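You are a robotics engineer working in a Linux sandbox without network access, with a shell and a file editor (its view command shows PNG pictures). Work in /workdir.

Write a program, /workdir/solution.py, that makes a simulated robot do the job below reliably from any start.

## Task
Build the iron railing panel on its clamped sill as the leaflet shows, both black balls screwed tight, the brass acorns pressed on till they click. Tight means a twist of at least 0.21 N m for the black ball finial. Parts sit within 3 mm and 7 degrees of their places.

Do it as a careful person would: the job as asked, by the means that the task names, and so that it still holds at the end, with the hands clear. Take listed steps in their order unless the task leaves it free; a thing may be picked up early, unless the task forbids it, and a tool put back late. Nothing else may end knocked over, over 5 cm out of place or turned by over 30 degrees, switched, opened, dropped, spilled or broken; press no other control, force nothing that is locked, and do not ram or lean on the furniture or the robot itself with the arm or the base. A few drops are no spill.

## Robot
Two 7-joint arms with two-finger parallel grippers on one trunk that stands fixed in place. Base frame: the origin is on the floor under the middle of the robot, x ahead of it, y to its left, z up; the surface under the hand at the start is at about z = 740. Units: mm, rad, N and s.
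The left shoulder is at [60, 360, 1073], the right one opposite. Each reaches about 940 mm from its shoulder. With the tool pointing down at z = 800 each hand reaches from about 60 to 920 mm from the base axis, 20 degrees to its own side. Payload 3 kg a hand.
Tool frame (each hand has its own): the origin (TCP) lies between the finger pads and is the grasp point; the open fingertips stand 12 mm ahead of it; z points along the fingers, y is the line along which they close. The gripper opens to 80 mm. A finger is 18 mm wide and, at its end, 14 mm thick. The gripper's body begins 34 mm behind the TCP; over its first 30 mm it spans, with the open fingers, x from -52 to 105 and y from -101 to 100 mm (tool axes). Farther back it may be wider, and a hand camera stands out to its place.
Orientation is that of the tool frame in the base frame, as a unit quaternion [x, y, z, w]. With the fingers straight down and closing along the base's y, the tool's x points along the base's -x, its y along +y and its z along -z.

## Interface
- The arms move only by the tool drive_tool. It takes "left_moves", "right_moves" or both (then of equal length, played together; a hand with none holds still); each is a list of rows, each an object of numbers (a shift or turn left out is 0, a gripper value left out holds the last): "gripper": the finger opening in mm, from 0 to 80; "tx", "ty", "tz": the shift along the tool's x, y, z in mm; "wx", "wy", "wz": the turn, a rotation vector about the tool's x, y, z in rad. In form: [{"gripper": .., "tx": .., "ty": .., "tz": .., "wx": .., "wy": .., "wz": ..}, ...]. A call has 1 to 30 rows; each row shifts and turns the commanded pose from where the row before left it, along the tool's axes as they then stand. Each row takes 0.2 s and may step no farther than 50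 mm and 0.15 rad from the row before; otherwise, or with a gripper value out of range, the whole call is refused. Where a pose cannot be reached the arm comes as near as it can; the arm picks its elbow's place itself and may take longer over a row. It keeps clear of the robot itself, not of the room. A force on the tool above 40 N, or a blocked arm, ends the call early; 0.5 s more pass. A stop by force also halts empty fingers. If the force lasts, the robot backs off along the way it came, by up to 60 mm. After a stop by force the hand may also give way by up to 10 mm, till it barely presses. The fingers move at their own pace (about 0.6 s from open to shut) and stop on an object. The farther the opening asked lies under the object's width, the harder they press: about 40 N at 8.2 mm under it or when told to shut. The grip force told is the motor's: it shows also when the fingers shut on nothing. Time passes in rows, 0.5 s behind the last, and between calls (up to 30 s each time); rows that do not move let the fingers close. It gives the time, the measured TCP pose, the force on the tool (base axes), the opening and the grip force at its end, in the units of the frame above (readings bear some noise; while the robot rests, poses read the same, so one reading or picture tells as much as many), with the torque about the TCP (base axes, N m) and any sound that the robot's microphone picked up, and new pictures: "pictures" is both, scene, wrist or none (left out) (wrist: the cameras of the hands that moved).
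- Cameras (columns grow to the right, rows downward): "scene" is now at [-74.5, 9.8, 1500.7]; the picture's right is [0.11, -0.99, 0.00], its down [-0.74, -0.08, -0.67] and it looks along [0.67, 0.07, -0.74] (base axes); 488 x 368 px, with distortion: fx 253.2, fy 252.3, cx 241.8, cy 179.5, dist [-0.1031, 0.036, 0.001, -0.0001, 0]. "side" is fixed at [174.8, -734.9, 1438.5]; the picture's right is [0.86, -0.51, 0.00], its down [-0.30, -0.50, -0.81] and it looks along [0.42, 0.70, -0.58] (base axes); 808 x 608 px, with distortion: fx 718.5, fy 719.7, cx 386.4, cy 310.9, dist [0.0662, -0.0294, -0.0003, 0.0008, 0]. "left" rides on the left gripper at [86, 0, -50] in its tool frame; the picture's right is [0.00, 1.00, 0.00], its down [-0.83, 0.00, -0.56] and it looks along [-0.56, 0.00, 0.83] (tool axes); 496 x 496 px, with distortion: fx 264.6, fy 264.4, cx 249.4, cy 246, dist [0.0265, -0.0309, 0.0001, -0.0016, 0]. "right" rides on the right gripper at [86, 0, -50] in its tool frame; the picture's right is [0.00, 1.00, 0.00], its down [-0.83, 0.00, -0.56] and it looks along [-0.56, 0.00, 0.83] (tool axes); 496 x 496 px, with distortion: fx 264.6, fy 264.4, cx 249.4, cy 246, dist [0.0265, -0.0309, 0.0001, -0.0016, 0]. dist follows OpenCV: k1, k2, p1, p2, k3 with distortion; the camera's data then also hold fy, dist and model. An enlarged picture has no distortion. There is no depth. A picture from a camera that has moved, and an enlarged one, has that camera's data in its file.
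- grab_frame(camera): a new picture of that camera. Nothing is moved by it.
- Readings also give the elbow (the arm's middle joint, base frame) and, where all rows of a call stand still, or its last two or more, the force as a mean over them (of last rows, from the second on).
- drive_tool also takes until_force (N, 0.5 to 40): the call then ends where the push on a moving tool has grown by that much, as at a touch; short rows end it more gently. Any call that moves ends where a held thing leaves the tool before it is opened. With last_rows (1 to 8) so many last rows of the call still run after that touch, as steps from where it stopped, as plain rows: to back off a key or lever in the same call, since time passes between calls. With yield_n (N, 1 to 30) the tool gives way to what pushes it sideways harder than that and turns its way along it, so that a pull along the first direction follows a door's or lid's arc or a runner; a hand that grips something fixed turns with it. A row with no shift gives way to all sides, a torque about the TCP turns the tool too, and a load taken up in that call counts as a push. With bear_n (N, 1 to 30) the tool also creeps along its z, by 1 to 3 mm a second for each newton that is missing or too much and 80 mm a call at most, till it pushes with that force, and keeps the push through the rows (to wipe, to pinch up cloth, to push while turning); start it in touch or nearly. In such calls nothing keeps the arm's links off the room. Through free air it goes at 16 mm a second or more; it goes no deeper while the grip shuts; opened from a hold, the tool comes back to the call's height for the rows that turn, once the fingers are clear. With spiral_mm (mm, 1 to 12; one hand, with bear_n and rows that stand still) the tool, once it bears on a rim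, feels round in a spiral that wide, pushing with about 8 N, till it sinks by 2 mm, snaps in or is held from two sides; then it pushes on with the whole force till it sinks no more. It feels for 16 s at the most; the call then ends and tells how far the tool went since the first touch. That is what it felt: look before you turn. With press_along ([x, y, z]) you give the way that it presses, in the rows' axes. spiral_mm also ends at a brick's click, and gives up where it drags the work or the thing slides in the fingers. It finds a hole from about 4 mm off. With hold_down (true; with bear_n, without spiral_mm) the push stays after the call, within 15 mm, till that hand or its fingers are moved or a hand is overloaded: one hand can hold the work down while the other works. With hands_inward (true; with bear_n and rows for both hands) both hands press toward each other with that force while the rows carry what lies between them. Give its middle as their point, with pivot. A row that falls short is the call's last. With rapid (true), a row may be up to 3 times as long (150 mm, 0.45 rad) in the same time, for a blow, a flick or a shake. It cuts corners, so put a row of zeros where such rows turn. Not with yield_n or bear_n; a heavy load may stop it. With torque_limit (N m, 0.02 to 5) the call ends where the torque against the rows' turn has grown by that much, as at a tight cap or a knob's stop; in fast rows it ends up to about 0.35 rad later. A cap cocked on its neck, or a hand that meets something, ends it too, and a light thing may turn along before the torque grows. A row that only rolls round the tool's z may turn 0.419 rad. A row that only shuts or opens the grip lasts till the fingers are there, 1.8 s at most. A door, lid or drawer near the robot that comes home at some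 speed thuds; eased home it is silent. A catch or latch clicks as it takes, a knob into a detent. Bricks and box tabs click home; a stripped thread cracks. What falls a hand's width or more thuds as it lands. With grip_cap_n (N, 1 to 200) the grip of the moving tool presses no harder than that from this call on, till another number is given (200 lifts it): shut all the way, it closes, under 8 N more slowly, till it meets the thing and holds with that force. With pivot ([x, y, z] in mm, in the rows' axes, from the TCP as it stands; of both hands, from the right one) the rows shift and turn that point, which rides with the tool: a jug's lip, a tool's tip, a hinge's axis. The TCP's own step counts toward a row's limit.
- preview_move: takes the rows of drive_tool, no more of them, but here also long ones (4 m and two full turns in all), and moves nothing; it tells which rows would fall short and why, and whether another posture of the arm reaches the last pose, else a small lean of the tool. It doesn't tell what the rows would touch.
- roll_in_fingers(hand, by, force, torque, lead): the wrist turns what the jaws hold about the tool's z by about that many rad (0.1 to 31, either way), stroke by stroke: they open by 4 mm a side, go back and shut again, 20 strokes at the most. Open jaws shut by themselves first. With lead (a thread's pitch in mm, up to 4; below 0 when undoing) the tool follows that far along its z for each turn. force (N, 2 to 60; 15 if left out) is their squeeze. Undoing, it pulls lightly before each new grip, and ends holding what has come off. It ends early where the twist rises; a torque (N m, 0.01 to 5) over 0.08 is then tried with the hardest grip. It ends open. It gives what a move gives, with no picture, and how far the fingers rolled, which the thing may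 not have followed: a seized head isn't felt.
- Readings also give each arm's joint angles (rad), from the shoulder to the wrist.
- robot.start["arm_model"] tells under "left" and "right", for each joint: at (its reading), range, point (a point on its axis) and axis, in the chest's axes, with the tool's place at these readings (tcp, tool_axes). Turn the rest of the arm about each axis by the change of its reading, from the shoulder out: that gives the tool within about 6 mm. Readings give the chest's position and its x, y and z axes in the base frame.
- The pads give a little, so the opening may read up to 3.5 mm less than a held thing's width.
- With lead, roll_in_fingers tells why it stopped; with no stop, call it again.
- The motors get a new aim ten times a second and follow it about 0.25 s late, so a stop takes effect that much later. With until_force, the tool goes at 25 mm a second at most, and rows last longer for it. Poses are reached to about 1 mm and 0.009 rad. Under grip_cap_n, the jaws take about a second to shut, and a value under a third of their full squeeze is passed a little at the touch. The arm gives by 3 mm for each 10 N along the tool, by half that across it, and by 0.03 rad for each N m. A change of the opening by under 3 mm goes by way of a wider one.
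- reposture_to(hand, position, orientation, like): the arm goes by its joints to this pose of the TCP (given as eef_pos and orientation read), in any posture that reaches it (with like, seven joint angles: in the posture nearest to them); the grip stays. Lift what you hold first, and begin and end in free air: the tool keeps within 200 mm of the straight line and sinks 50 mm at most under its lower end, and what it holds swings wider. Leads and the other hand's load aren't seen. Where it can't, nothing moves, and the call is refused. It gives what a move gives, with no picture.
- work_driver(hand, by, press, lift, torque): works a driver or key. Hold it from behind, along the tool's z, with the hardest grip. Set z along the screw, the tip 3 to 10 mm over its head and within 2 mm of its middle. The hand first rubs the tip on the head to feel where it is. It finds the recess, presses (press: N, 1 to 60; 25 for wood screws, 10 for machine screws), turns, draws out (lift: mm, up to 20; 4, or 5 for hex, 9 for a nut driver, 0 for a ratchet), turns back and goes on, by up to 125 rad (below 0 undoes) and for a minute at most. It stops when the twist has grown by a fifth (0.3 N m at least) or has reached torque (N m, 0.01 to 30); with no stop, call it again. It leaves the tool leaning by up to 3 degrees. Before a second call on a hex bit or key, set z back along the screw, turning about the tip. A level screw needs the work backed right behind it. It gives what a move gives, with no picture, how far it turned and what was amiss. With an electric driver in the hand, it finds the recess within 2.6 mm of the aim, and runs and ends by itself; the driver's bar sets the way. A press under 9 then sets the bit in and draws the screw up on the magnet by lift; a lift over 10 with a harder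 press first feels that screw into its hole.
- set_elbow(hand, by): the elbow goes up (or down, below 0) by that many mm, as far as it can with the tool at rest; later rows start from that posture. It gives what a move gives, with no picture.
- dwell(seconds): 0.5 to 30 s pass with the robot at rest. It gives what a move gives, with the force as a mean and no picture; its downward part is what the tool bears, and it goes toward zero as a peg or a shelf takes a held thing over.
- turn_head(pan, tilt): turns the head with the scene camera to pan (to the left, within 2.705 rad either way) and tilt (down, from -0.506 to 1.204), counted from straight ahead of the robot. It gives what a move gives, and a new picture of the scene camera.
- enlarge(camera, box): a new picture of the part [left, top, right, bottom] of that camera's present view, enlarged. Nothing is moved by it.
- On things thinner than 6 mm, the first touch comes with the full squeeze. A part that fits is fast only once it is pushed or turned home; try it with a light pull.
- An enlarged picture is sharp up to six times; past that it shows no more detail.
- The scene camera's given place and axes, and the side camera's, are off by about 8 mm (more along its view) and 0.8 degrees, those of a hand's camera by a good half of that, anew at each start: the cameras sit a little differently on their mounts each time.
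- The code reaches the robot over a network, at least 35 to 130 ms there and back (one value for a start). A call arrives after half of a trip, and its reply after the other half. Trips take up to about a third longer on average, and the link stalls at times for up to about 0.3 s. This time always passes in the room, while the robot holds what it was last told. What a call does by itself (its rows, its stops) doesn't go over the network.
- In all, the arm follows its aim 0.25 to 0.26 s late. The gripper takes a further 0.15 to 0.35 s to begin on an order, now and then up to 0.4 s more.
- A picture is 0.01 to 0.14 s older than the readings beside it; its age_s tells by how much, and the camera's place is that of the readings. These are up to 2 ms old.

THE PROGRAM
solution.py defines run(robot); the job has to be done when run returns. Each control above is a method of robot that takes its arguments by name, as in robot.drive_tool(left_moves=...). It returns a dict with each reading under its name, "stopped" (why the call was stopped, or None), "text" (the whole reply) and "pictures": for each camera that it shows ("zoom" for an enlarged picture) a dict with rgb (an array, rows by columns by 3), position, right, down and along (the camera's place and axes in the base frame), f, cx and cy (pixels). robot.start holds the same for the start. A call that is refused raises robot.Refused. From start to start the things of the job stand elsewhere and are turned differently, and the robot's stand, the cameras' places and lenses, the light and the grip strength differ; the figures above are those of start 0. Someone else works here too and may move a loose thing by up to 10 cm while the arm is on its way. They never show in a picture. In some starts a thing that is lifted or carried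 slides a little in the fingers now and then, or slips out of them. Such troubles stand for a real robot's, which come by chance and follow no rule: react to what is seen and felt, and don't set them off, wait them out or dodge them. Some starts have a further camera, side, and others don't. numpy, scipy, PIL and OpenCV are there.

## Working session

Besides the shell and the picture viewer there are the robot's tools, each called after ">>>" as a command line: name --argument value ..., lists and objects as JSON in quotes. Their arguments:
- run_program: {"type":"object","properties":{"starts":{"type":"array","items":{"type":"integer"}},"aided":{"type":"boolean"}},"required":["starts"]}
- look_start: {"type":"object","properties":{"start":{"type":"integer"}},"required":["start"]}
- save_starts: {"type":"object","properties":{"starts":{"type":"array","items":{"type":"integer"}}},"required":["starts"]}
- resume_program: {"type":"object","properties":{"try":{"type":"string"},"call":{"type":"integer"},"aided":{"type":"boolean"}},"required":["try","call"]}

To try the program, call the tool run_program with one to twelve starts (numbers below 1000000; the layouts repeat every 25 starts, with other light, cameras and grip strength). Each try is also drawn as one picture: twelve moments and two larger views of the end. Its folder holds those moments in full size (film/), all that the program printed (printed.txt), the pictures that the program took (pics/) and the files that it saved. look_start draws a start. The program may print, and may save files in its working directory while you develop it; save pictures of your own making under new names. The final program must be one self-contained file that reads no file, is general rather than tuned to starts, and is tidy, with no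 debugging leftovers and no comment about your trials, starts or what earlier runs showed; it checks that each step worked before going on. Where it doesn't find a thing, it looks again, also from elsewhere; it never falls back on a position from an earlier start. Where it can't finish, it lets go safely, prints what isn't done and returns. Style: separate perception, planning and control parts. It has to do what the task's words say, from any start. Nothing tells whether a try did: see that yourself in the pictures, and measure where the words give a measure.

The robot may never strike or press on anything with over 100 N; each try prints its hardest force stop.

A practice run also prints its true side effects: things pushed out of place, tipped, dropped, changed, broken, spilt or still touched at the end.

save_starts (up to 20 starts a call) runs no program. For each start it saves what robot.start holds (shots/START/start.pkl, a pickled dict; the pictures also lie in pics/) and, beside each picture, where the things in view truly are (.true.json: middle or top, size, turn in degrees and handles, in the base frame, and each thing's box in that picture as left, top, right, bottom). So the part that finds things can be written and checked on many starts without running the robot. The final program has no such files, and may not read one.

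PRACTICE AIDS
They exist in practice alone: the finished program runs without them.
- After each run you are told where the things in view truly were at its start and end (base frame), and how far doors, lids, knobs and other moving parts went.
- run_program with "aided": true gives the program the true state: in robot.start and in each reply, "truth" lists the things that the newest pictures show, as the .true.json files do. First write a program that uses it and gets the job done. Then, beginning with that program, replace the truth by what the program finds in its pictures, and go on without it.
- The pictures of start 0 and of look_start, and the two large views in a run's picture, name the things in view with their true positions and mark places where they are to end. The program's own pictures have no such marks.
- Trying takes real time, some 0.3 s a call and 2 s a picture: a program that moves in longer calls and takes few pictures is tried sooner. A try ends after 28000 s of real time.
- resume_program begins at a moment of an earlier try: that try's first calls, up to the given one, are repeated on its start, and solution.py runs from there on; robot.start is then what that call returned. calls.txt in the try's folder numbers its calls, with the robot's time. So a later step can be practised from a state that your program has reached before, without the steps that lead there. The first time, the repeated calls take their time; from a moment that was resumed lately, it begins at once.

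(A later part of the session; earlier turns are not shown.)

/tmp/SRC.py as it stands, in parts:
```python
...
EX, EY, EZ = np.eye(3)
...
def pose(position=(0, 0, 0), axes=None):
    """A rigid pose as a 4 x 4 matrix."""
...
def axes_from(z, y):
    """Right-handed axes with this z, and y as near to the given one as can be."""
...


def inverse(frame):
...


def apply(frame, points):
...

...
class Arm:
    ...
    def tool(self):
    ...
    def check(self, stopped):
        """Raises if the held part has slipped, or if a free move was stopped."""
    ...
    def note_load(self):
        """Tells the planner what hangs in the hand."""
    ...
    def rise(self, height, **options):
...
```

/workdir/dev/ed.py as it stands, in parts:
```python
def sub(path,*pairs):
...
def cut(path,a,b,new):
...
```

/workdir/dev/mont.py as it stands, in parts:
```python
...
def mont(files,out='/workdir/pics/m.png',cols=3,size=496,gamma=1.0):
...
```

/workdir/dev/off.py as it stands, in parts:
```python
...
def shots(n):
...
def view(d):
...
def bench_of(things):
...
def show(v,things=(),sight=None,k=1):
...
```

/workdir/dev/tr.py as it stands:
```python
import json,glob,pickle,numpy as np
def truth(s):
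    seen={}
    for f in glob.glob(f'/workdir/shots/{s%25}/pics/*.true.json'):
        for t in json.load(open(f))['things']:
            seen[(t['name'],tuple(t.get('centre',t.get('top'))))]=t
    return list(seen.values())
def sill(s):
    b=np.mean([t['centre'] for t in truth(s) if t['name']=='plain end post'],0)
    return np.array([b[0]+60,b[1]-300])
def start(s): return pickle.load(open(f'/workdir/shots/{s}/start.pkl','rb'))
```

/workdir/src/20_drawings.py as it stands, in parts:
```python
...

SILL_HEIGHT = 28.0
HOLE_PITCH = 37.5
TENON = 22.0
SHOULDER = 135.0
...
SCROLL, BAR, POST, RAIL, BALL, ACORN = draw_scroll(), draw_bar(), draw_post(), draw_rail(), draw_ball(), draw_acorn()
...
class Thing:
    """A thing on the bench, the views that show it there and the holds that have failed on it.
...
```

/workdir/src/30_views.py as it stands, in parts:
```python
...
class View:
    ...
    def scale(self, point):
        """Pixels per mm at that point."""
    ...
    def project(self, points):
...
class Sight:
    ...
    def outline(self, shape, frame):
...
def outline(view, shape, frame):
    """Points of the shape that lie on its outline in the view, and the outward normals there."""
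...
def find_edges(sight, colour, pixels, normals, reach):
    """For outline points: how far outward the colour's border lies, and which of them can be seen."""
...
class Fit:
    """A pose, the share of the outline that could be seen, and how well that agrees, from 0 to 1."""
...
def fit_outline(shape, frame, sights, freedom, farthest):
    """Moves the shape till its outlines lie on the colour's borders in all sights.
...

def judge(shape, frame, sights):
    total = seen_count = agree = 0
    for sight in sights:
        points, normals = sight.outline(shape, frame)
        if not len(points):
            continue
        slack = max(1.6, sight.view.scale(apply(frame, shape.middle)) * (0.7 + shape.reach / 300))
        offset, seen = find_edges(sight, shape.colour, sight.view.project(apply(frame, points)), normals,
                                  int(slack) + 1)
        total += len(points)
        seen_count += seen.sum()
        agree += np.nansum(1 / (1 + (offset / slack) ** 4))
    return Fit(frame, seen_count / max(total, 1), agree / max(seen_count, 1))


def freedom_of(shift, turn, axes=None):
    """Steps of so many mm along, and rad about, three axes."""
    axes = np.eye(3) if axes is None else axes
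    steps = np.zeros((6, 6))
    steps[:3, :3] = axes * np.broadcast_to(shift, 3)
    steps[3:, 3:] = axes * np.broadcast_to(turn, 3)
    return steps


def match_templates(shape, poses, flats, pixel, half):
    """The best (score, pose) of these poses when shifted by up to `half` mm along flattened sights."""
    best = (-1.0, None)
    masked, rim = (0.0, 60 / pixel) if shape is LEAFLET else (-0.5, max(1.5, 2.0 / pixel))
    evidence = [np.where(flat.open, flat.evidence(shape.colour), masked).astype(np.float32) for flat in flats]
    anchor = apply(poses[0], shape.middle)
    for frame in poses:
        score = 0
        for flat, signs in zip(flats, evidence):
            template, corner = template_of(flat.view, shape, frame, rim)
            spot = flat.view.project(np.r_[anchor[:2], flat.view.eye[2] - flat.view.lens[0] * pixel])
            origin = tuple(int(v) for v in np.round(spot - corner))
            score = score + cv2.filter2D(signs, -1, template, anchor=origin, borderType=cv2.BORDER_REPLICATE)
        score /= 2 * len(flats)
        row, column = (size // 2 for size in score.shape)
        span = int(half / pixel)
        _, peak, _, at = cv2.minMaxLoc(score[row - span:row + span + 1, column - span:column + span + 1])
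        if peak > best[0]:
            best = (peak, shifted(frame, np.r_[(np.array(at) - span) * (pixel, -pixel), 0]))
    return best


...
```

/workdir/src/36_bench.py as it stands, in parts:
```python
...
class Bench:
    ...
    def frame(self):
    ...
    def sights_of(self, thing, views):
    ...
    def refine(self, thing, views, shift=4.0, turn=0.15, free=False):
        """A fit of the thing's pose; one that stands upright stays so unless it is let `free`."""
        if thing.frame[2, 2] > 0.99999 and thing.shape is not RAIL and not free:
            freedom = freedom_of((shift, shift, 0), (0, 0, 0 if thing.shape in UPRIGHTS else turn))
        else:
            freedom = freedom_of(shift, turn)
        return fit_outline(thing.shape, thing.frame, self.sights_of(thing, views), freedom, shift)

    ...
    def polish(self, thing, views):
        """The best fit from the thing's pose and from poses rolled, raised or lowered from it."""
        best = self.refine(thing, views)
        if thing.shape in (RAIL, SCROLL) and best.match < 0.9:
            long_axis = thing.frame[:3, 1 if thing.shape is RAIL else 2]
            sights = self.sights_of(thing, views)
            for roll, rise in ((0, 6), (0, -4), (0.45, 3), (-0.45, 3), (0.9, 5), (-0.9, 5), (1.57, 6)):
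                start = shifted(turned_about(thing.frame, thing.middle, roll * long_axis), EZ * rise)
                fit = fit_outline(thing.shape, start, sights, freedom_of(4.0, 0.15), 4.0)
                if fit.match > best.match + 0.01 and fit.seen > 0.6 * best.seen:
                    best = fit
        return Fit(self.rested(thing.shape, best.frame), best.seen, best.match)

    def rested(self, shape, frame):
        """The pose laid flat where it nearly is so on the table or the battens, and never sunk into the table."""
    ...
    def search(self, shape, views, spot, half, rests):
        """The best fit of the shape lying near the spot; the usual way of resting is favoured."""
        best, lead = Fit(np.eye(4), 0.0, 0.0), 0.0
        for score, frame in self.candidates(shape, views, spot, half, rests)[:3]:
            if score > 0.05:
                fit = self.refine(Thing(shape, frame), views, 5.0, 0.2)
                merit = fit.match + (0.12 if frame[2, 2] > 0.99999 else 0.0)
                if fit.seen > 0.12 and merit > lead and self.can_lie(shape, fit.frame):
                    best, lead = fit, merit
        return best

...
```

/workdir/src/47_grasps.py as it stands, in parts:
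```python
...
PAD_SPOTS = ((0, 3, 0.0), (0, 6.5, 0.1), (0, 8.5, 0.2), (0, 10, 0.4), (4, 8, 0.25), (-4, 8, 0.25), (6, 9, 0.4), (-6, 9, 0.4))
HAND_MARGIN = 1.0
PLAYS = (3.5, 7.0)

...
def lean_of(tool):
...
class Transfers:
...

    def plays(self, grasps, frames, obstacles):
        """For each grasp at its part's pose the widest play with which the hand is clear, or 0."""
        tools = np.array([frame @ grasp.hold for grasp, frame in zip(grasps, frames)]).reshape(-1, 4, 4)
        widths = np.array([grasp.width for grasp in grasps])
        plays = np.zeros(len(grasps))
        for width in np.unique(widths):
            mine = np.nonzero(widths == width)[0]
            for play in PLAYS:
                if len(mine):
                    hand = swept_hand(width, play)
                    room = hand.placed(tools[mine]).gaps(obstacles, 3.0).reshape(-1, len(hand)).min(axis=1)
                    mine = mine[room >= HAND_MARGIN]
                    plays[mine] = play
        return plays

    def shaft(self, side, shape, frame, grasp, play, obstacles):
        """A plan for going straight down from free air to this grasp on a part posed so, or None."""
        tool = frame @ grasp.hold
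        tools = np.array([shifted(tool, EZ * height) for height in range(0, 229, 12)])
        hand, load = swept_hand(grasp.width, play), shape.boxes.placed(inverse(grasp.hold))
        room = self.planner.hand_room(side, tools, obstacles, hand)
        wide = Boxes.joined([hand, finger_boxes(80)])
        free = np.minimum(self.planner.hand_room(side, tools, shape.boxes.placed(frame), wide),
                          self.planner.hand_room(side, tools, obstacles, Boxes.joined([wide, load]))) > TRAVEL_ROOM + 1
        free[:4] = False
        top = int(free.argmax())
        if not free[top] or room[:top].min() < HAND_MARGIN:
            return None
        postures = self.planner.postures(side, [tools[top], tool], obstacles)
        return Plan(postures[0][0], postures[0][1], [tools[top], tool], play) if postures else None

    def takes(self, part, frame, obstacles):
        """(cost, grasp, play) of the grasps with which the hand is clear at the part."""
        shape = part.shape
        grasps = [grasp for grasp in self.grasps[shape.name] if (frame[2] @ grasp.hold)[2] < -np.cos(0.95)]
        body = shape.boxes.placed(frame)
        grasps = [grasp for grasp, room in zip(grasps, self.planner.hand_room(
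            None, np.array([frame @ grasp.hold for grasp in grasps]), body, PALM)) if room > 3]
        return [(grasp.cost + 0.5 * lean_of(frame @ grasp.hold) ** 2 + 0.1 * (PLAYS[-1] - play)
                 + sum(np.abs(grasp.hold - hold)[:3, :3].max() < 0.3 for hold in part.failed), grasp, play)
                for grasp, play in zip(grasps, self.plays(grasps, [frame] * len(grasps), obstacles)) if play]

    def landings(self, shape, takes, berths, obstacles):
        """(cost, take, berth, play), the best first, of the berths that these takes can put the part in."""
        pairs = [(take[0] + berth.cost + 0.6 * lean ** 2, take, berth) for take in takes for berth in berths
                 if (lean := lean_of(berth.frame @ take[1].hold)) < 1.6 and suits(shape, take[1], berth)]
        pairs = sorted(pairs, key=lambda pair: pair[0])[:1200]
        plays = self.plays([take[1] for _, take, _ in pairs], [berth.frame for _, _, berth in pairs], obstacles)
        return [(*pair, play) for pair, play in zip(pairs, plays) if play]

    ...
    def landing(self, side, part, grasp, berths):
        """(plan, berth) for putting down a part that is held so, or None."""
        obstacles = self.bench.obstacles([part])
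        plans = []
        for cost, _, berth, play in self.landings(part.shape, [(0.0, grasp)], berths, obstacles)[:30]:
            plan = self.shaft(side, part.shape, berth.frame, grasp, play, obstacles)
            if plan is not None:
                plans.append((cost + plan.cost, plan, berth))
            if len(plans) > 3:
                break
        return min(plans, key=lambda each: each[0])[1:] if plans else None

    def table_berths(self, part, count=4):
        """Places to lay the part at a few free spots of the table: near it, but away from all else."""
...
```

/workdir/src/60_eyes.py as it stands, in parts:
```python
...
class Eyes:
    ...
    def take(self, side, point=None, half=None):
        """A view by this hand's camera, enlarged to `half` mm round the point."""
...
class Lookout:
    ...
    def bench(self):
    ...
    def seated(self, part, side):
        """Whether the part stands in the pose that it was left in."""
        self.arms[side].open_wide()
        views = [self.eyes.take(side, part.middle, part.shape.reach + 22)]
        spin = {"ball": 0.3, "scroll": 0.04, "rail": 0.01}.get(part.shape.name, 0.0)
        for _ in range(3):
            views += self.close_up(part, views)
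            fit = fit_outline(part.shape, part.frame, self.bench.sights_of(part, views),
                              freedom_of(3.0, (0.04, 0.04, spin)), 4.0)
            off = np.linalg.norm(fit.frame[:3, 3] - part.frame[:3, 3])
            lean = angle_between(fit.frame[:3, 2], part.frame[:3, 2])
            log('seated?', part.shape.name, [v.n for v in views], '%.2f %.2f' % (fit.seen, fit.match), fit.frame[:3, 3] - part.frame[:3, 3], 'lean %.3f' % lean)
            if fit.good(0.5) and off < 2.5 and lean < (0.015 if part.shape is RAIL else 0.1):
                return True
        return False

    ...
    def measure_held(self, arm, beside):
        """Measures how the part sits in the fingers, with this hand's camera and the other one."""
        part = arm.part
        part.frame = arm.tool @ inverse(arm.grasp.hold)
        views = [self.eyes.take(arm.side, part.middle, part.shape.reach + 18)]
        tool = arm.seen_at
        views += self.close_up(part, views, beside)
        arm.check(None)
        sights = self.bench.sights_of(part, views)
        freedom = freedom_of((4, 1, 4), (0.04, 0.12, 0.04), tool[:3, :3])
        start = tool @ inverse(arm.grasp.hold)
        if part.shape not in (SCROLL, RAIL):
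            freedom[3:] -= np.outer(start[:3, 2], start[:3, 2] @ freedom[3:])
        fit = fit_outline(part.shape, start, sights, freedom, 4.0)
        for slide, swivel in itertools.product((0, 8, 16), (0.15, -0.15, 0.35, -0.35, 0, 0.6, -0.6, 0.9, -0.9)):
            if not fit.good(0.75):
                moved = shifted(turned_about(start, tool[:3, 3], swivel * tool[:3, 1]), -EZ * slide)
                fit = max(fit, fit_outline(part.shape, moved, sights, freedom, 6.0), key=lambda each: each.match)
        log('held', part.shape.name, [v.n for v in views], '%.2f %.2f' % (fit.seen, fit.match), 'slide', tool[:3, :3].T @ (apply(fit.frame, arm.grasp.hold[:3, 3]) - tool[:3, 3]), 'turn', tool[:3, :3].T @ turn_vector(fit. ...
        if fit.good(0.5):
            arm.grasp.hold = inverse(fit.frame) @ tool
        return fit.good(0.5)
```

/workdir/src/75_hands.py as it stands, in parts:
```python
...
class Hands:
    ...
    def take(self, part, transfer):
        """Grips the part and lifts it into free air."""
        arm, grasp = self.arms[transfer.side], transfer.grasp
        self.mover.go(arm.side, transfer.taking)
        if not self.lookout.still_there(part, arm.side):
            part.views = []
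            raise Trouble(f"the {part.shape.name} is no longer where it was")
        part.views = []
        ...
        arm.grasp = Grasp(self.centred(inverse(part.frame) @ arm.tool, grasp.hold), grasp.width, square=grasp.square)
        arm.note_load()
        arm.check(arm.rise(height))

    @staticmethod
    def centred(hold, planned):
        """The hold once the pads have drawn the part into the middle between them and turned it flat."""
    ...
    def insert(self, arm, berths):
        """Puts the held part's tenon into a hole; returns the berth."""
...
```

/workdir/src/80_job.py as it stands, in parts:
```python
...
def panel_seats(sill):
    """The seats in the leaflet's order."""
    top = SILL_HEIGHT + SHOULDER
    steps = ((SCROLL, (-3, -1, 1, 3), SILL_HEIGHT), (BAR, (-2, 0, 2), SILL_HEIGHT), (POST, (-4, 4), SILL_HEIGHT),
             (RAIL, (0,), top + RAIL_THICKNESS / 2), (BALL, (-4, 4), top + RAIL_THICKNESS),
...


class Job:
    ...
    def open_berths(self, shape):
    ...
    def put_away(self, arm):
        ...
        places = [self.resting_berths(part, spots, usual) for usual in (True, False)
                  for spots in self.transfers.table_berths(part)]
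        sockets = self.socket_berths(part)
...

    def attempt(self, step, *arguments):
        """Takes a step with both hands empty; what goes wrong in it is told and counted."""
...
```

```bash
cd /workdir; python3 - <<'E'
import sys; sys.path.insert(0,'dev')
from ed import *
sub('20_drawings.py',("SILL_HEIGHT = 28.0\n","SILL_HEIGHT = 28.0\nSEAT_HEIGHT = 28.8\n"))
sub('80_job.py',("top = SILL_HEIGHT + SHOULDER","top = SEAT_HEIGHT + SHOULDER"),("(SCROLL, (-3, -1, 1, 3), SILL_HEIGHT), (BAR, (-2, 0, 2), SILL_HEIGHT), (POST, (-4, 4), SILL_HEIGHT)","(SCROLL, (-3, -1, 1, 3), SEAT_HEIGHT), (BAR, (-2, 0, 2), SEAT_HEIGHT), (POST, (-4, 4), SEAT_HEIGHT)"),
("for spots in self.transfers.table_berths(part)]","for spots in self.transfers.table_berths(part, 12)]"))
cut('30_views.py','def judge(','def freedom_of','''def judge(shape, frame, sights):
    shares, agree, count = [], 0, 0
    for sight in sights:
        points, normals = sight.outline(shape, frame)
        if not len(points):
            continue
        slack = max(1.6, sight.view.scale(apply(frame, shape.middle)) * (0.7 + shape.reach / 300))
        offset, seen = find_edges(sight, shape.colour, sight.view.project(apply(frame, points)), normals,
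                                  int(slack) + 1)
        shares.append(seen.mean())
        count += seen.sum()
        agree += np.nansum(1 / (1 + (offset / slack) ** 4))
    return Fit(frame, float(np.mean(shares or 0.0)), agree / max(count, 1))


''')
sub('30_views.py',("def match_templates(",'''def without_spin(freedom, shape, frame):
    """The same steps less the turn about the part's long axis, of which its outline tells little."""
    if shape is SCROLL:
        return freedom
    axis = frame[:3, 1 if shape is RAIL else 2]
    return np.vstack([freedom[:3], freedom[3:] - np.outer(axis, axis @ freedom[3:])])


def match_templates('''))
sub('60_eyes.py',('''        freedom = freedom_of((4, 1, 4), (0.04, 0.12, 0.04), tool[:3, :3])
        start = tool @ inverse(arm.grasp.hold)
        if part.shape not in (SCROLL, RAIL):
            freedom[3:] -= np.outer(start[:3, 2], start[:3, 2] @ freedom[3:])
''','''        start = tool @ inverse(arm.grasp.hold)
        freedom = without_spin(freedom_of((4, 1, 4), (0.04, 0.12, 0.04), tool[:3, :3]), part.shape, start)
'''),
('''        spin = {"ball": 0.3, "scroll": 0.04, "rail": 0.01}.get(part.shape.name, 0.0)
''','''        freedom = without_spin(freedom_of(3.0, 0.04), part.shape, part.frame)
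'''),('''            fit = fit_outline(part.shape, part.frame, self.bench.sights_of(part, views),
                              freedom_of(3.0, (0.04, 0.04, spin)), 4.0)''','''            fit = fit_outline(part.shape, part.frame, self.bench.sights_of(part, views), freedom, 4.0)'''))
sub('36_bench.py',('''        return Fit(self.rested(thing.shape, best.frame), best.seen, best.match)
''','''        if thing.shape is RAIL:
            level = pose(best.frame[:3, 3], axes_from(np.cross(np.cross(best.frame[:3, 1], EZ), best.frame[:3, 1]),
                                                      best.frame[:3, 1]))
            fit = fit_outline(RAIL, level, self.sights_of(thing, views),
                              without_spin(freedom_of(4.0, 0.05), RAIL, level), 4.0)
            best = fit if fit.match > best.match - 0.08 else best
        return Fit(self.rested(thing.shape, best.frame), best.seen, best.match)
'''),('''        if thing.frame[2, 2] > 0.99999 and thing.shape is not RAIL and not free:
''','''        if thing.shape is RAIL and not free:
            freedom = without_spin(freedom_of(shift, turn), RAIL, thing.frame)
        elif thing.frame[2, 2] > 0.99999 and not free:
'''),
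('''        best = self.refine(thing, views)
''','''        best = self.refine(thing, views, free=thing.shape is RAIL)
'''),('''one that stands upright stays so unless it is let `free`."""''','''unless it is let `free`, one that stands stays upright and the rail keeps its roll."""'''),
("fit = self.refine(Thing(shape, frame), views, 5.0, 0.2)","fit = self.refine(Thing(shape, frame), views, 5.0, 0.2, free=shape is RAIL)"))
sub('47_grasps.py',("HAND_MARGIN = 1.0\n","PLAN_MARGIN, LANDING_MARGIN = 1.0, -0.4\n"),
("def plays(self, grasps, frames, obstacles):","def plays(self, grasps, frames, obstacles, margin):"),("room >= HAND_MARGIN]","room >= margin]"),
("room[:top].min() < HAND_MARGIN","room[:top].min() < LANDING_MARGIN"),
("self.plays(grasps, [frame] * len(grasps), obstacles))","self.plays(grasps, [frame] * len(grasps), obstacles, PLAN_MARGIN))"),
("def landings(self, shape, takes, berths, obstacles):","def landings(self, shape, takes, berths, obstacles, margin=PLAN_MARGIN):"),
("[berth.frame for _, _, berth in pairs], obstacles)","[berth.frame for _, _, berth in pairs], obstacles, margin)"),
("[(0.0, grasp)], berths, obstacles)[:30]","[(0.0, grasp)], berths, obstacles, LANDING_MARGIN)[:30]"),
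("(lean := lean_of(berth.frame @ take[1].hold)) < 1.6","(lean := lean_of(berth.frame @ take[1].hold)) < 1.65 - 0.05 * margin"))
sub('75_hands.py',('''        arm.note_load()
        arm.check(arm.rise(height))
''','''        arm.note_load()
        part.failed.append(grasp.hold)
        arm.check(arm.rise(height))
        part.failed.pop()
'''))
E
cat > dev/b2.py <<'E'
def body(job):
    job.setbacks=0
    for shape,n in ((RAIL,1),(BALL,2),(ACORN,3)):
        for k in range(n+1):
            if job.open_berths(shape): job.attempt(job.advance,shape)
        if shape is RAIL and job.open_berths(shape): return
E
python3 dev/res.py 13 4 522 b2.py
```

```text
(no output)
```

>>> resume_program --try "013_start4" --call 522

```text
start 4: the program ran to its end; ended at 1601 s after 227 calls; force stops 0; side effects: none; picture: runs/014_start4/film.png
truly, at the start (base frame, mm): twisted bar middle [605.0, 315.0, 835.0], turned -90.0 degrees; twisted bar middle [605.0, 255.0, 835.0], turned -90.0 degrees; twisted bar middle [605.0, 195.0, 835.0], turned -90.0 degrees; plain end post middle [505.0, 285.0, 834.0], turned -90.0 degrees; plain end post middle [505.0, 225.0, 834.0], turned -90.0 degrees; heart scroll middle [528.0, -223.0, 767.0], turned 68.0 degrees; heart scroll middle [471.0, -354.0, 748.0], turned -129.0 degrees; heart scroll middle [371.0, -271.0, 748.0], turned -177.0 degrees; heart scroll middle [683.0, -308.0, 748.0], turned 9.0 degrees; punched top rail middle [406.0, 2.0, 755.0], turned -94.0 degrees; black ball finial middle [645.0, 51.0, 759.0], turned -9.0 degrees; black ball finial middle [404.0, 333.0, 759.0], turned 57.0 degrees; brass acorn finial middle [517.0, -28.0, 761.0], turned -33.0 degrees; brass acorn finial middle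 [432.0, -517.0, 761.0], turned -34.0 degrees; brass acorn finial middle [473.0, -448.0, 761.0], turned -5.0 degrees; leaflet middle [862.0, -161.0, 873.0], turned -91.0 degrees
truly, at the end (base frame, mm): twisted bar middle [565.0, -5.0, 836.0], turned -90.0 degrees; twisted bar middle [565.0, -79.0, 836.0], turned -91.0 degrees; twisted bar middle [565.0, -155.0, 836.0], turned -91.0 degrees; plain end post middle [565.0, -230.0, 835.0], turned -96.0 degrees; plain end post middle [565.0, 70.0, 835.0], turned -97.0 degrees; heart scroll middle [565.0, 32.0, 793.0], turned -91.0 degrees; heart scroll middle [565.0, -192.0, 793.0], turned -90.0 degrees; heart scroll middle [565.0, -117.0, 793.0], turned -90.0 degrees; heart scroll middle [565.0, -42.0, 793.0], turned 89.0 degrees; punched top rail middle [565.0, -79.0, 908.0], turned -90.0 degrees; black ball finial middle [566.0, -230.0, 931.0], turned -48.0 degrees; black ball finial middle [566.0, 70.0, 931.0], turned 44.0 degrees; brass acorn finial middle [426.0, -353.0, 761.0], turned -117.0 degrees; brass acorn finial middle [350.0, -500.0, 754.0], turned -140.0 degrees; brass acorn finial middle [566.0, -79.0, 934.0], turned -165.0 degrees
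Setback: the acorn cannot be put in as it is held.
```

```bash
cd /workdir; cut -c1-620 runs/014_start4/out.txt
```

```text
inspect rail [0, 1, 2] 0.97 0.91 [-158.54   81.72   14.83] (0.79193530832262, 0.08559523387647093)
transfer rail [-158.54   81.72   14.83] -> seat [  0.    0.  167.8] right width 25 cost 0.46 leans 0.06 0.00
still there rail 3 0.17 0.96 0.7
grip rail right short 0.1 gap 25.1 of 25.0 [0.5 2.1 0.7] lean 0.06
held rail [4, 5] 0.43 0.98 slide [-0.16  0.55  0.67] turn [-0.    2.47  1.88]
rail before [-0.3  1.1 -5.3] [0.03 0.02 0.  ]
rail short -0.1 [-0.3 -0.9 -3.7] [0.17 0.01 0.01] [ 0.29  0.85 -0.11]
seated? rail [6, 7] 0.43 0.99 [0.38 0.6  0.01] lean 0.000
-- call 567 t 933.3 real 782 cpu 5
inspect ball [8, 9] 1.00 0.87 [184.8  224.77  19.  ] (0.13198268675768215, 0.0026450113395357997)
transfer ball [184.8  224.77  19.  ] -> seat [   0.  -150.   171.8] left width 28 cost 1.27 leans 0.00 0.00
still there ball 10 1.00 0.89 0.2
grip ball left short 0.2 gap 28.5 of 28.0 [-0.9 -0.2 -0.1] lean 0.00
held ball [11, 12] 0.57 0.93 slide [ 0.56  0.2  -0.09] turn [  8.41 -14.96  -0.  ]
ball short 7.9 [-1.   0.6 -3.3] [-0.01  0.02 -0.01] [0.24 1.28 7.9 ]
  rolled [-0.76 -2.22  5.4 ] None 7]
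right_mean force: [0.03, 0.03, 0.15]
right_wrist_torque: [-0.01, -0.01, -0.03]
right_finger_gap: 79.4
right_finger_force: 0.1
right_joint angles: [0.113, -0.475, -0.227, 2.553, 0.461, 0.894, -1.41]
right_elbow: [-7.9, -386.9, 1393.2]
chest position: [0.2, -0.0, 1072.9]
chest axes: [[1.0, 0.0, 0.0], [0.0, 1.0, 0.0], [0.0, 0.0, 1.0]]
head pan, tilt: [-0.079, 0.881]
fingers rolled: 18.5
strokes: 7
  rolled [-1.06 -0.32  3.9 ] None right_mean force: [0.03, -0.02, -0.08]
right_wrist_torque: [0.01, -0.02, -0.03]
right_finger_gap: 79.4
right_finger_force: 0.2
right_joint angles: [0.115, -0.476, -0.227, 2.553, 0.459, 0.894, -1.41]
right_elbow: [-7.9, -386.9, 1393.2]
chest position: [0.2, -0.0, 1072.9]
chest axes: [[1.0, 0.0, 0.0], [0.0, 1.0, 0.0], [0.0, 0.0, 1.0]]
head pan, tilt: [-0.079, 0.881]
fingers rolled: 15.708
strokes: 6
  rolled [-0.16  0.28  3.4 ] the twist at the wrist rose to the torque asked for -0.01, 0.01, -0.04]
right_finger_gap: 79.4
right_finger_force: 0.1
right_joint angles: [0.115, -0.476, -0.227, 2.553, 0.459, 0.894, -1.41]
right_elbow: [-7.9, -386.9, 1393.2]
chest position: [0.2, -0.0, 1072.9]
chest axes: [[1.0, 0.0, 0.0], [0.0, 1.0, 0.0], [0.0, 0.0, 1.0]]
head pan, tilt: [-0.079, 0.881]
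fingers rolled: 6.475
strokes: 5
stopped: the twist at the wrist rose to the torque asked for
  rolled [-0.06  0.28  3.8 ] the twist at the wrist rose to the torque asked for [0.01, 0.01, -0.02]
right_finger_gap: 79.4
right_finger_force: 0.0
right_joint angles: [0.115, -0.476, -0.227, 2.553, 0.459, 0.894, -1.41]
right_elbow: [-7.9, -386.9, 1393.2]
chest position: [0.2, -0.0, 1072.9]
chest axes: [[1.0, 0.0, 0.0], [0.0, 1.0, 0.0], [0.0, 0.0, 1.0]]
head pan, tilt: [-0.079, 0.881]
fingers rolled: 0.541
strokes: 2
stopped: the twist at the wrist rose to the torque asked for
seated? ball [13, 14] 0.56 0.71 [ 2.33 -0.97  0.48] lean 0.071
seated? ball [13, 14, 15] 0.49 0.70 [ 1.45 -1.6   0.53] lean 0.069
-- call 612 t 1183.5 real 1080 cpu 8
inspect ball [16, 17] 1.00 0.82 [-161.33  412.65   19.  ] (0.279207133566024, 0.06234678289882078)
transfer ball [-161.33  412.65   19.  ] -> seat [  0.  150.  171.8] left width 28 cost 1.32 leans 0.00 0.00
still there ball 18 1.00 0.88 0.3
grip ball left short 0.9 gap 28.3 of 28.0 [ 0.1  0.5 -0.6] lean 0.00
held ball [19, 20] 0.53 0.95 slide [ 0.67  0.67 -0.43] turn [ 12.97 -23.85   0.02]
ball short 8.2 [-0.3  0.6 -0.5] [-0.03  0.03  0.  ] [ 1.22 -0.23  8.16]
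  rolled [-0.08  0.07  5.06] None ]
right_mean force: [-0.06, -0.1, 0.13]
right_wrist_torque: [0.02, -0.04, 0.0]
right_finger_gap: 79.4
right_finger_force: 0.0
right_joint angles: [0.243, -0.009, 0.168, 2.086, 0.583, 0.937, -1.482]
right_elbow: [133.0, -327.9, 1387.9]
chest position: [0.2, -0.0, 1072.9]
chest axes: [[1.0, 0.0, 0.0], [0.0, 1.0, 0.0], [0.0, 0.0, 1.0]]
head pan, tilt: [-0.079, 0.881]
fingers rolled: 19.373
strokes: 7
  rolled [ 0.42 -0.53  2.46] None right_mean force: [-0.04, 0.05, -0.21]
right_wrist_torque: [0.0, -0.04, -0.03]
right_finger_gap: 79.4
right_finger_force: 0.1
right_joint angles: [0.243, -0.009, 0.168, 2.086, 0.583, 0.937, -1.482]
right_elbow: [133.0, -327.9, 1387.9]
chest position: [0.2, -0.0, 1072.9]
chest axes: [[1.0, 0.0, 0.0], [0.0, 1.0, 0.0], [0.0, 0.0, 1.0]]
head pan, tilt: [-0.079, 0.881]
fingers rolled: 15.708
strokes: 6
  rolled [0.52 1.07 2.96] the twist at the wrist rose to the torque asked for 0.01, 0.03, -0.03]
right_finger_gap: 79.4
right_finger_force: 0.0
right_joint angles: [0.243, -0.009, 0.168, 2.086, 0.583, 0.937, -1.482]
right_elbow: [133.0, -327.9, 1387.9]
chest position: [0.2, -0.0, 1072.9]
chest axes: [[1.0, 0.0, 0.0], [0.0, 1.0, 0.0], [0.0, 0.0, 1.0]]
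head pan, tilt: [-0.079, 0.881]
fingers rolled: 4.276
strokes: 4
stopped: the twist at the wrist rose to the torque asked for
  rolled [ 0.22 -0.03  3.36] the twist at the wrist rose to the torque asked for  [0.02, 0.01, 0.02]
right_finger_gap: 79.4
right_finger_force: 0.2
right_joint angles: [0.243, -0.009, 0.168, 2.086, 0.583, 0.937, -1.482]
right_elbow: [133.0, -327.9, 1387.9]
chest position: [0.2, -0.0, 1072.9]
chest axes: [[1.0, 0.0, 0.0], [0.0, 1.0, 0.0], [0.0, 0.0, 1.0]]
head pan, tilt: [-0.079, 0.881]
fingers rolled: 3.77
strokes: 4
stopped: the twist at the wrist rose to the torque asked for
seated? ball [21, 22] 0.50 0.68 [ 0.48 -0.49  0.18] lean 0.024
-- call 650 t 1430.1 real 1326 cpu 11
inspect acorn [23, 24, 25] 1.00 0.67 [ -91.5  -368.48   21.3 ] (0.45594512878565946, 0.014697122460461749)
  again 1.00 0.66 [ -91.5  -368.49   21.3 ]
transfer acorn [ -91.5  -368.48   21.3 ] -> seat [  0.  -75.  171.8] right width 28.5 cost 0.47 leans 0.00 0.00
still there acorn 26 1.00 0.68 0.2
grip acorn right short -0.4 gap 27.8 of 28.5 [ 0.8  0.2 -0.1] lean 0.00
held acorn [27, 28] 0.76 0.70 slide [-0.11  0.46 -0.55] turn [22.41 19.81  1.65]
acorn short 0.9 [ 1.4  0.1 -1.7] [-0.06 -0.17 -0.01] [-0.88  0.61  0.87]
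  pressed short 0.9 [-3.8 -2.3 23. ] angles: [0.387, 0.276, 0.119, 2.08, -0.007, 0.806, -1.454]
right_elbow: [207.9, -288.7, 1355.2]
right joints allow a turn about the tool's z of: [3.665, -2.269]
chest position: [-0.3, -0.0, 1072.9]
chest axes: [[1.0, 0.0, 0.0005], [0.0, 1.0, 0.0], [-0.0005, 0.0, 1.0]]
head pan, tilt: [-0.079, 0.881]
seated? acorn [29, 30] 1.00 0.85 [0.68 1.29 1.75] lean 0.009
-- call 693 t 1507.8 real 1411 cpu 18
inspect acorn [31, 32, 33] 1.00 0.00 [-131.93 -436.26   21.3 ] (0.0, 0.0)
  again 0.00 0.00 [-565.02   79.51 -718.84]
  found? acorn [-214.91 -418.26   21.3 ] 1.00 0.75
-- call 713 t 1537.5 real 1435 cpu 19
inspect acorn [36, 37, 38] 1.00 0.77 [234.85 374.04  21.3 ] (0.8873363977825834, 0.03900935034326752)
transfer acorn [234.85 374.04  21.3 ] -> seat [  0.  -75.  171.8] left width 28.5 cost 1.10 leans 0.00 0.00
still there acorn 39 1.00 0.84 0.5
grip acorn left short 0.5 gap 27.7 of 28.5 [0.  0.7 0.1] lean 0.00
held acorn [40, 41] 0.78 0.71 slide [1.9  0.36 0.01] turn [  19.58 -118.11   -3.46]
TROUBLE the acorn cannot be put in as it is held 742
-- call 742 t 1582.7 real 1476 cpu 23
set down acorn [-140. -275.    0.] short 0.7
-- call 749 t 1600.8 real 1496 cpu 24
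time 1496.2790687084198 23.676254517
```

```bash
cd /workdir; grep -n "roll_in\|until_force': 4\|until_force': 28\|until_force': 5.0" runs/014_start4/trace.txt | cut -c1-700 | sed -n 3,20p; cat > dev/t24.py <<'E'
from off import *
import sys
S=shots((14,4));ims=[]
for n in (11,12,13,14,21,22,27,28,29,30,31,40,41,23,24):
    v=view(S[n]);b=bench_of(S[n]['things'])
    ims.append(show(v,[t for t in b.things if t.shape in (BALL,ACORN)],k=1))
mont(ims,cols=5,size=380)
E
cd dev; python3 t24.py
```

```text
59:581 799/1.5 953.4 drive_tool {'left_moves': 10, 'until_force': 5.0} [[751.4, 145.6, 765.8], [0.2, 0.9, 0.8], 41.6, 0.2]
71:593 821/4.6 973.0 drive_tool {'left_moves': 26, 'until_force': 4.0} ["stopped in row 22 (left hand): the force on the tool changed by as much as was asked; the commanded pose now lies on the row's line, as far along as the tool got", [564.9, -228.4, 945.4], [-1.0, 0.6, -3.3], 28.5, 36.2]
72:594 885/63.7 1037.2 roll_in_fingers {'hand': 'left', 'by': 31.0, 'force': 20.0, 'torque': 0.3, 'lead': 1.25} ['fingers rolled: 18.5', 'strokes: 7', [563.9, -231.9, 942.9], [0.6, -0.1, -0.3], 44.4, 0.0]
73:595 963/77.7 1100.3 roll_in_fingers {'hand': 'left', 'by': 31.0, 'force': 20.0, 'torque': 0.3, 'lead': 1.25} ['fingers rolled: 15.708', 'strokes: 6', [563.6, -230.0, 941.4], [-0.3, -0.8, 0.6], 44.4, 0.0]
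74:596 1037/73.7 1148.3 roll_in_fingers {'hand': 'left', 'by': 31.0, 'force': 20.0, 'torque': 0.3, 'lead': 1.25} ['fingers rolled: 6.475', 'strokes: 5', 'stopped: the twist at the wrist rose to the torque asked for', [564.5, -229.4, 940.9], [0.1, 0.1, 0.1], 44.6, 0.1]
75:597 1058/21.8 1163.0 roll_in_fingers {'hand': 'left', 'by': 31.0, 'force': 20.0, 'torque': 0.3, 'lead': 1.25} ['fingers rolled: 0.541', 'strokes: 2', 'stopped: the twist at the wrist rose to the torque asked for', [564.6, -229.4, 941.3], [0.0, 0.2, 0.4], 44.6, 0.0]
104:626 1101/2.0 1204.5 drive_tool {'left_moves': 10, 'until_force': 5.0} [[403.8, 333.2, 766.5], [0.0, 0.0, 0.2], 41.7, 0.0]
114:636 1125/5.7 1219.9 drive_tool {'left_moves': 26, 'until_force': 4.0} ["stopped in row 23 (left hand): the force on the tool changed by as much as was asked; the commanded pose now lies on the row's line, as far along as the tool got", [565.9, 69.3, 945.9], [-0.3, 0.6, -0.5], 28.3, 36.1]
115:637 1184/59.0 1285.1 roll_in_fingers {'hand': 'left', 'by': 31.0, 'force': 20.0, 'torque': 0.3, 'lead': 1.25} ['fingers rolled: 19.373', 'strokes: 7', [564.6, 69.6, 942.8], [-0.3, -0.6, -0.1], 44.5, 0.1]
116:638 1242/58.5 1348.1 roll_in_fingers {'hand': 'left', 'by': 31.0, 'force': 20.0, 'torque': 0.3, 'lead': 1.25} ['fingers rolled: 15.708', 'strokes: 6', [565.1, 69.0, 940.2], [0.2, -0.1, -0.1], 44.5, 0.1]
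117:639 1280/37.6 1386.2 roll_in_fingers {'hand': 'left', 'by': 31.0, 'force': 20.0, 'torque': 0.3, 'lead': 1.25} ['fingers rolled: 4.276', 'strokes: 4', 'stopped: the twist at the wrist rose to the torque asked for', [565.2, 70.6, 940.7], [0.6, 0.7, -0.2], 44.6, 0.0]
118:640 1316/36.2 1416.0 roll_in_fingers {'hand': 'left', 'by': 31.0, 'force': 20.0, 'torque': 0.3, 'lead': 1.25} ['fingers rolled: 3.77', 'strokes: 4', 'stopped: the twist at the wrist rose to the torque asked for', [564.9, 69.5, 941.1], [0.0, 0.7, -0.8], 44.2, 0.2]
147:669 1358/2.6 1462.0 drive_tool {'right_moves': 12, 'until_force': 5.0} [[473.7, -448.7, 762.7], [-0.3, -0.2, 0.5], 42.4, 0.1]
160:682 1391/8.8 1489.9 drive_tool {'right_moves': 30, 'until_force': 5.0} ['heard: snap', "stopped in row 30 (right hand): the force on the tool changed by as much as was asked; the commanded pose now lies on the row's line, as far along as the tool got", [564.4, -78.9, 934.9], [1.4, 0.1, -1.7], 27.8, 35.6]
161:683 1397/5.5 1493.1 drive_tool {'right_moves': 13, 'until_force': 28.0} [[566.2, -78.4, 934.9], [-3.8, -2.3, 23.0], 27.8, 36.7]
212:734 1463/1.4 1572.1 drive_tool {'left_moves': 12, 'until_force': 5.0} [[800.8, 294.0, 763.6], [0.1, -0.4, 0.5], 42.0, 0.1]
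```

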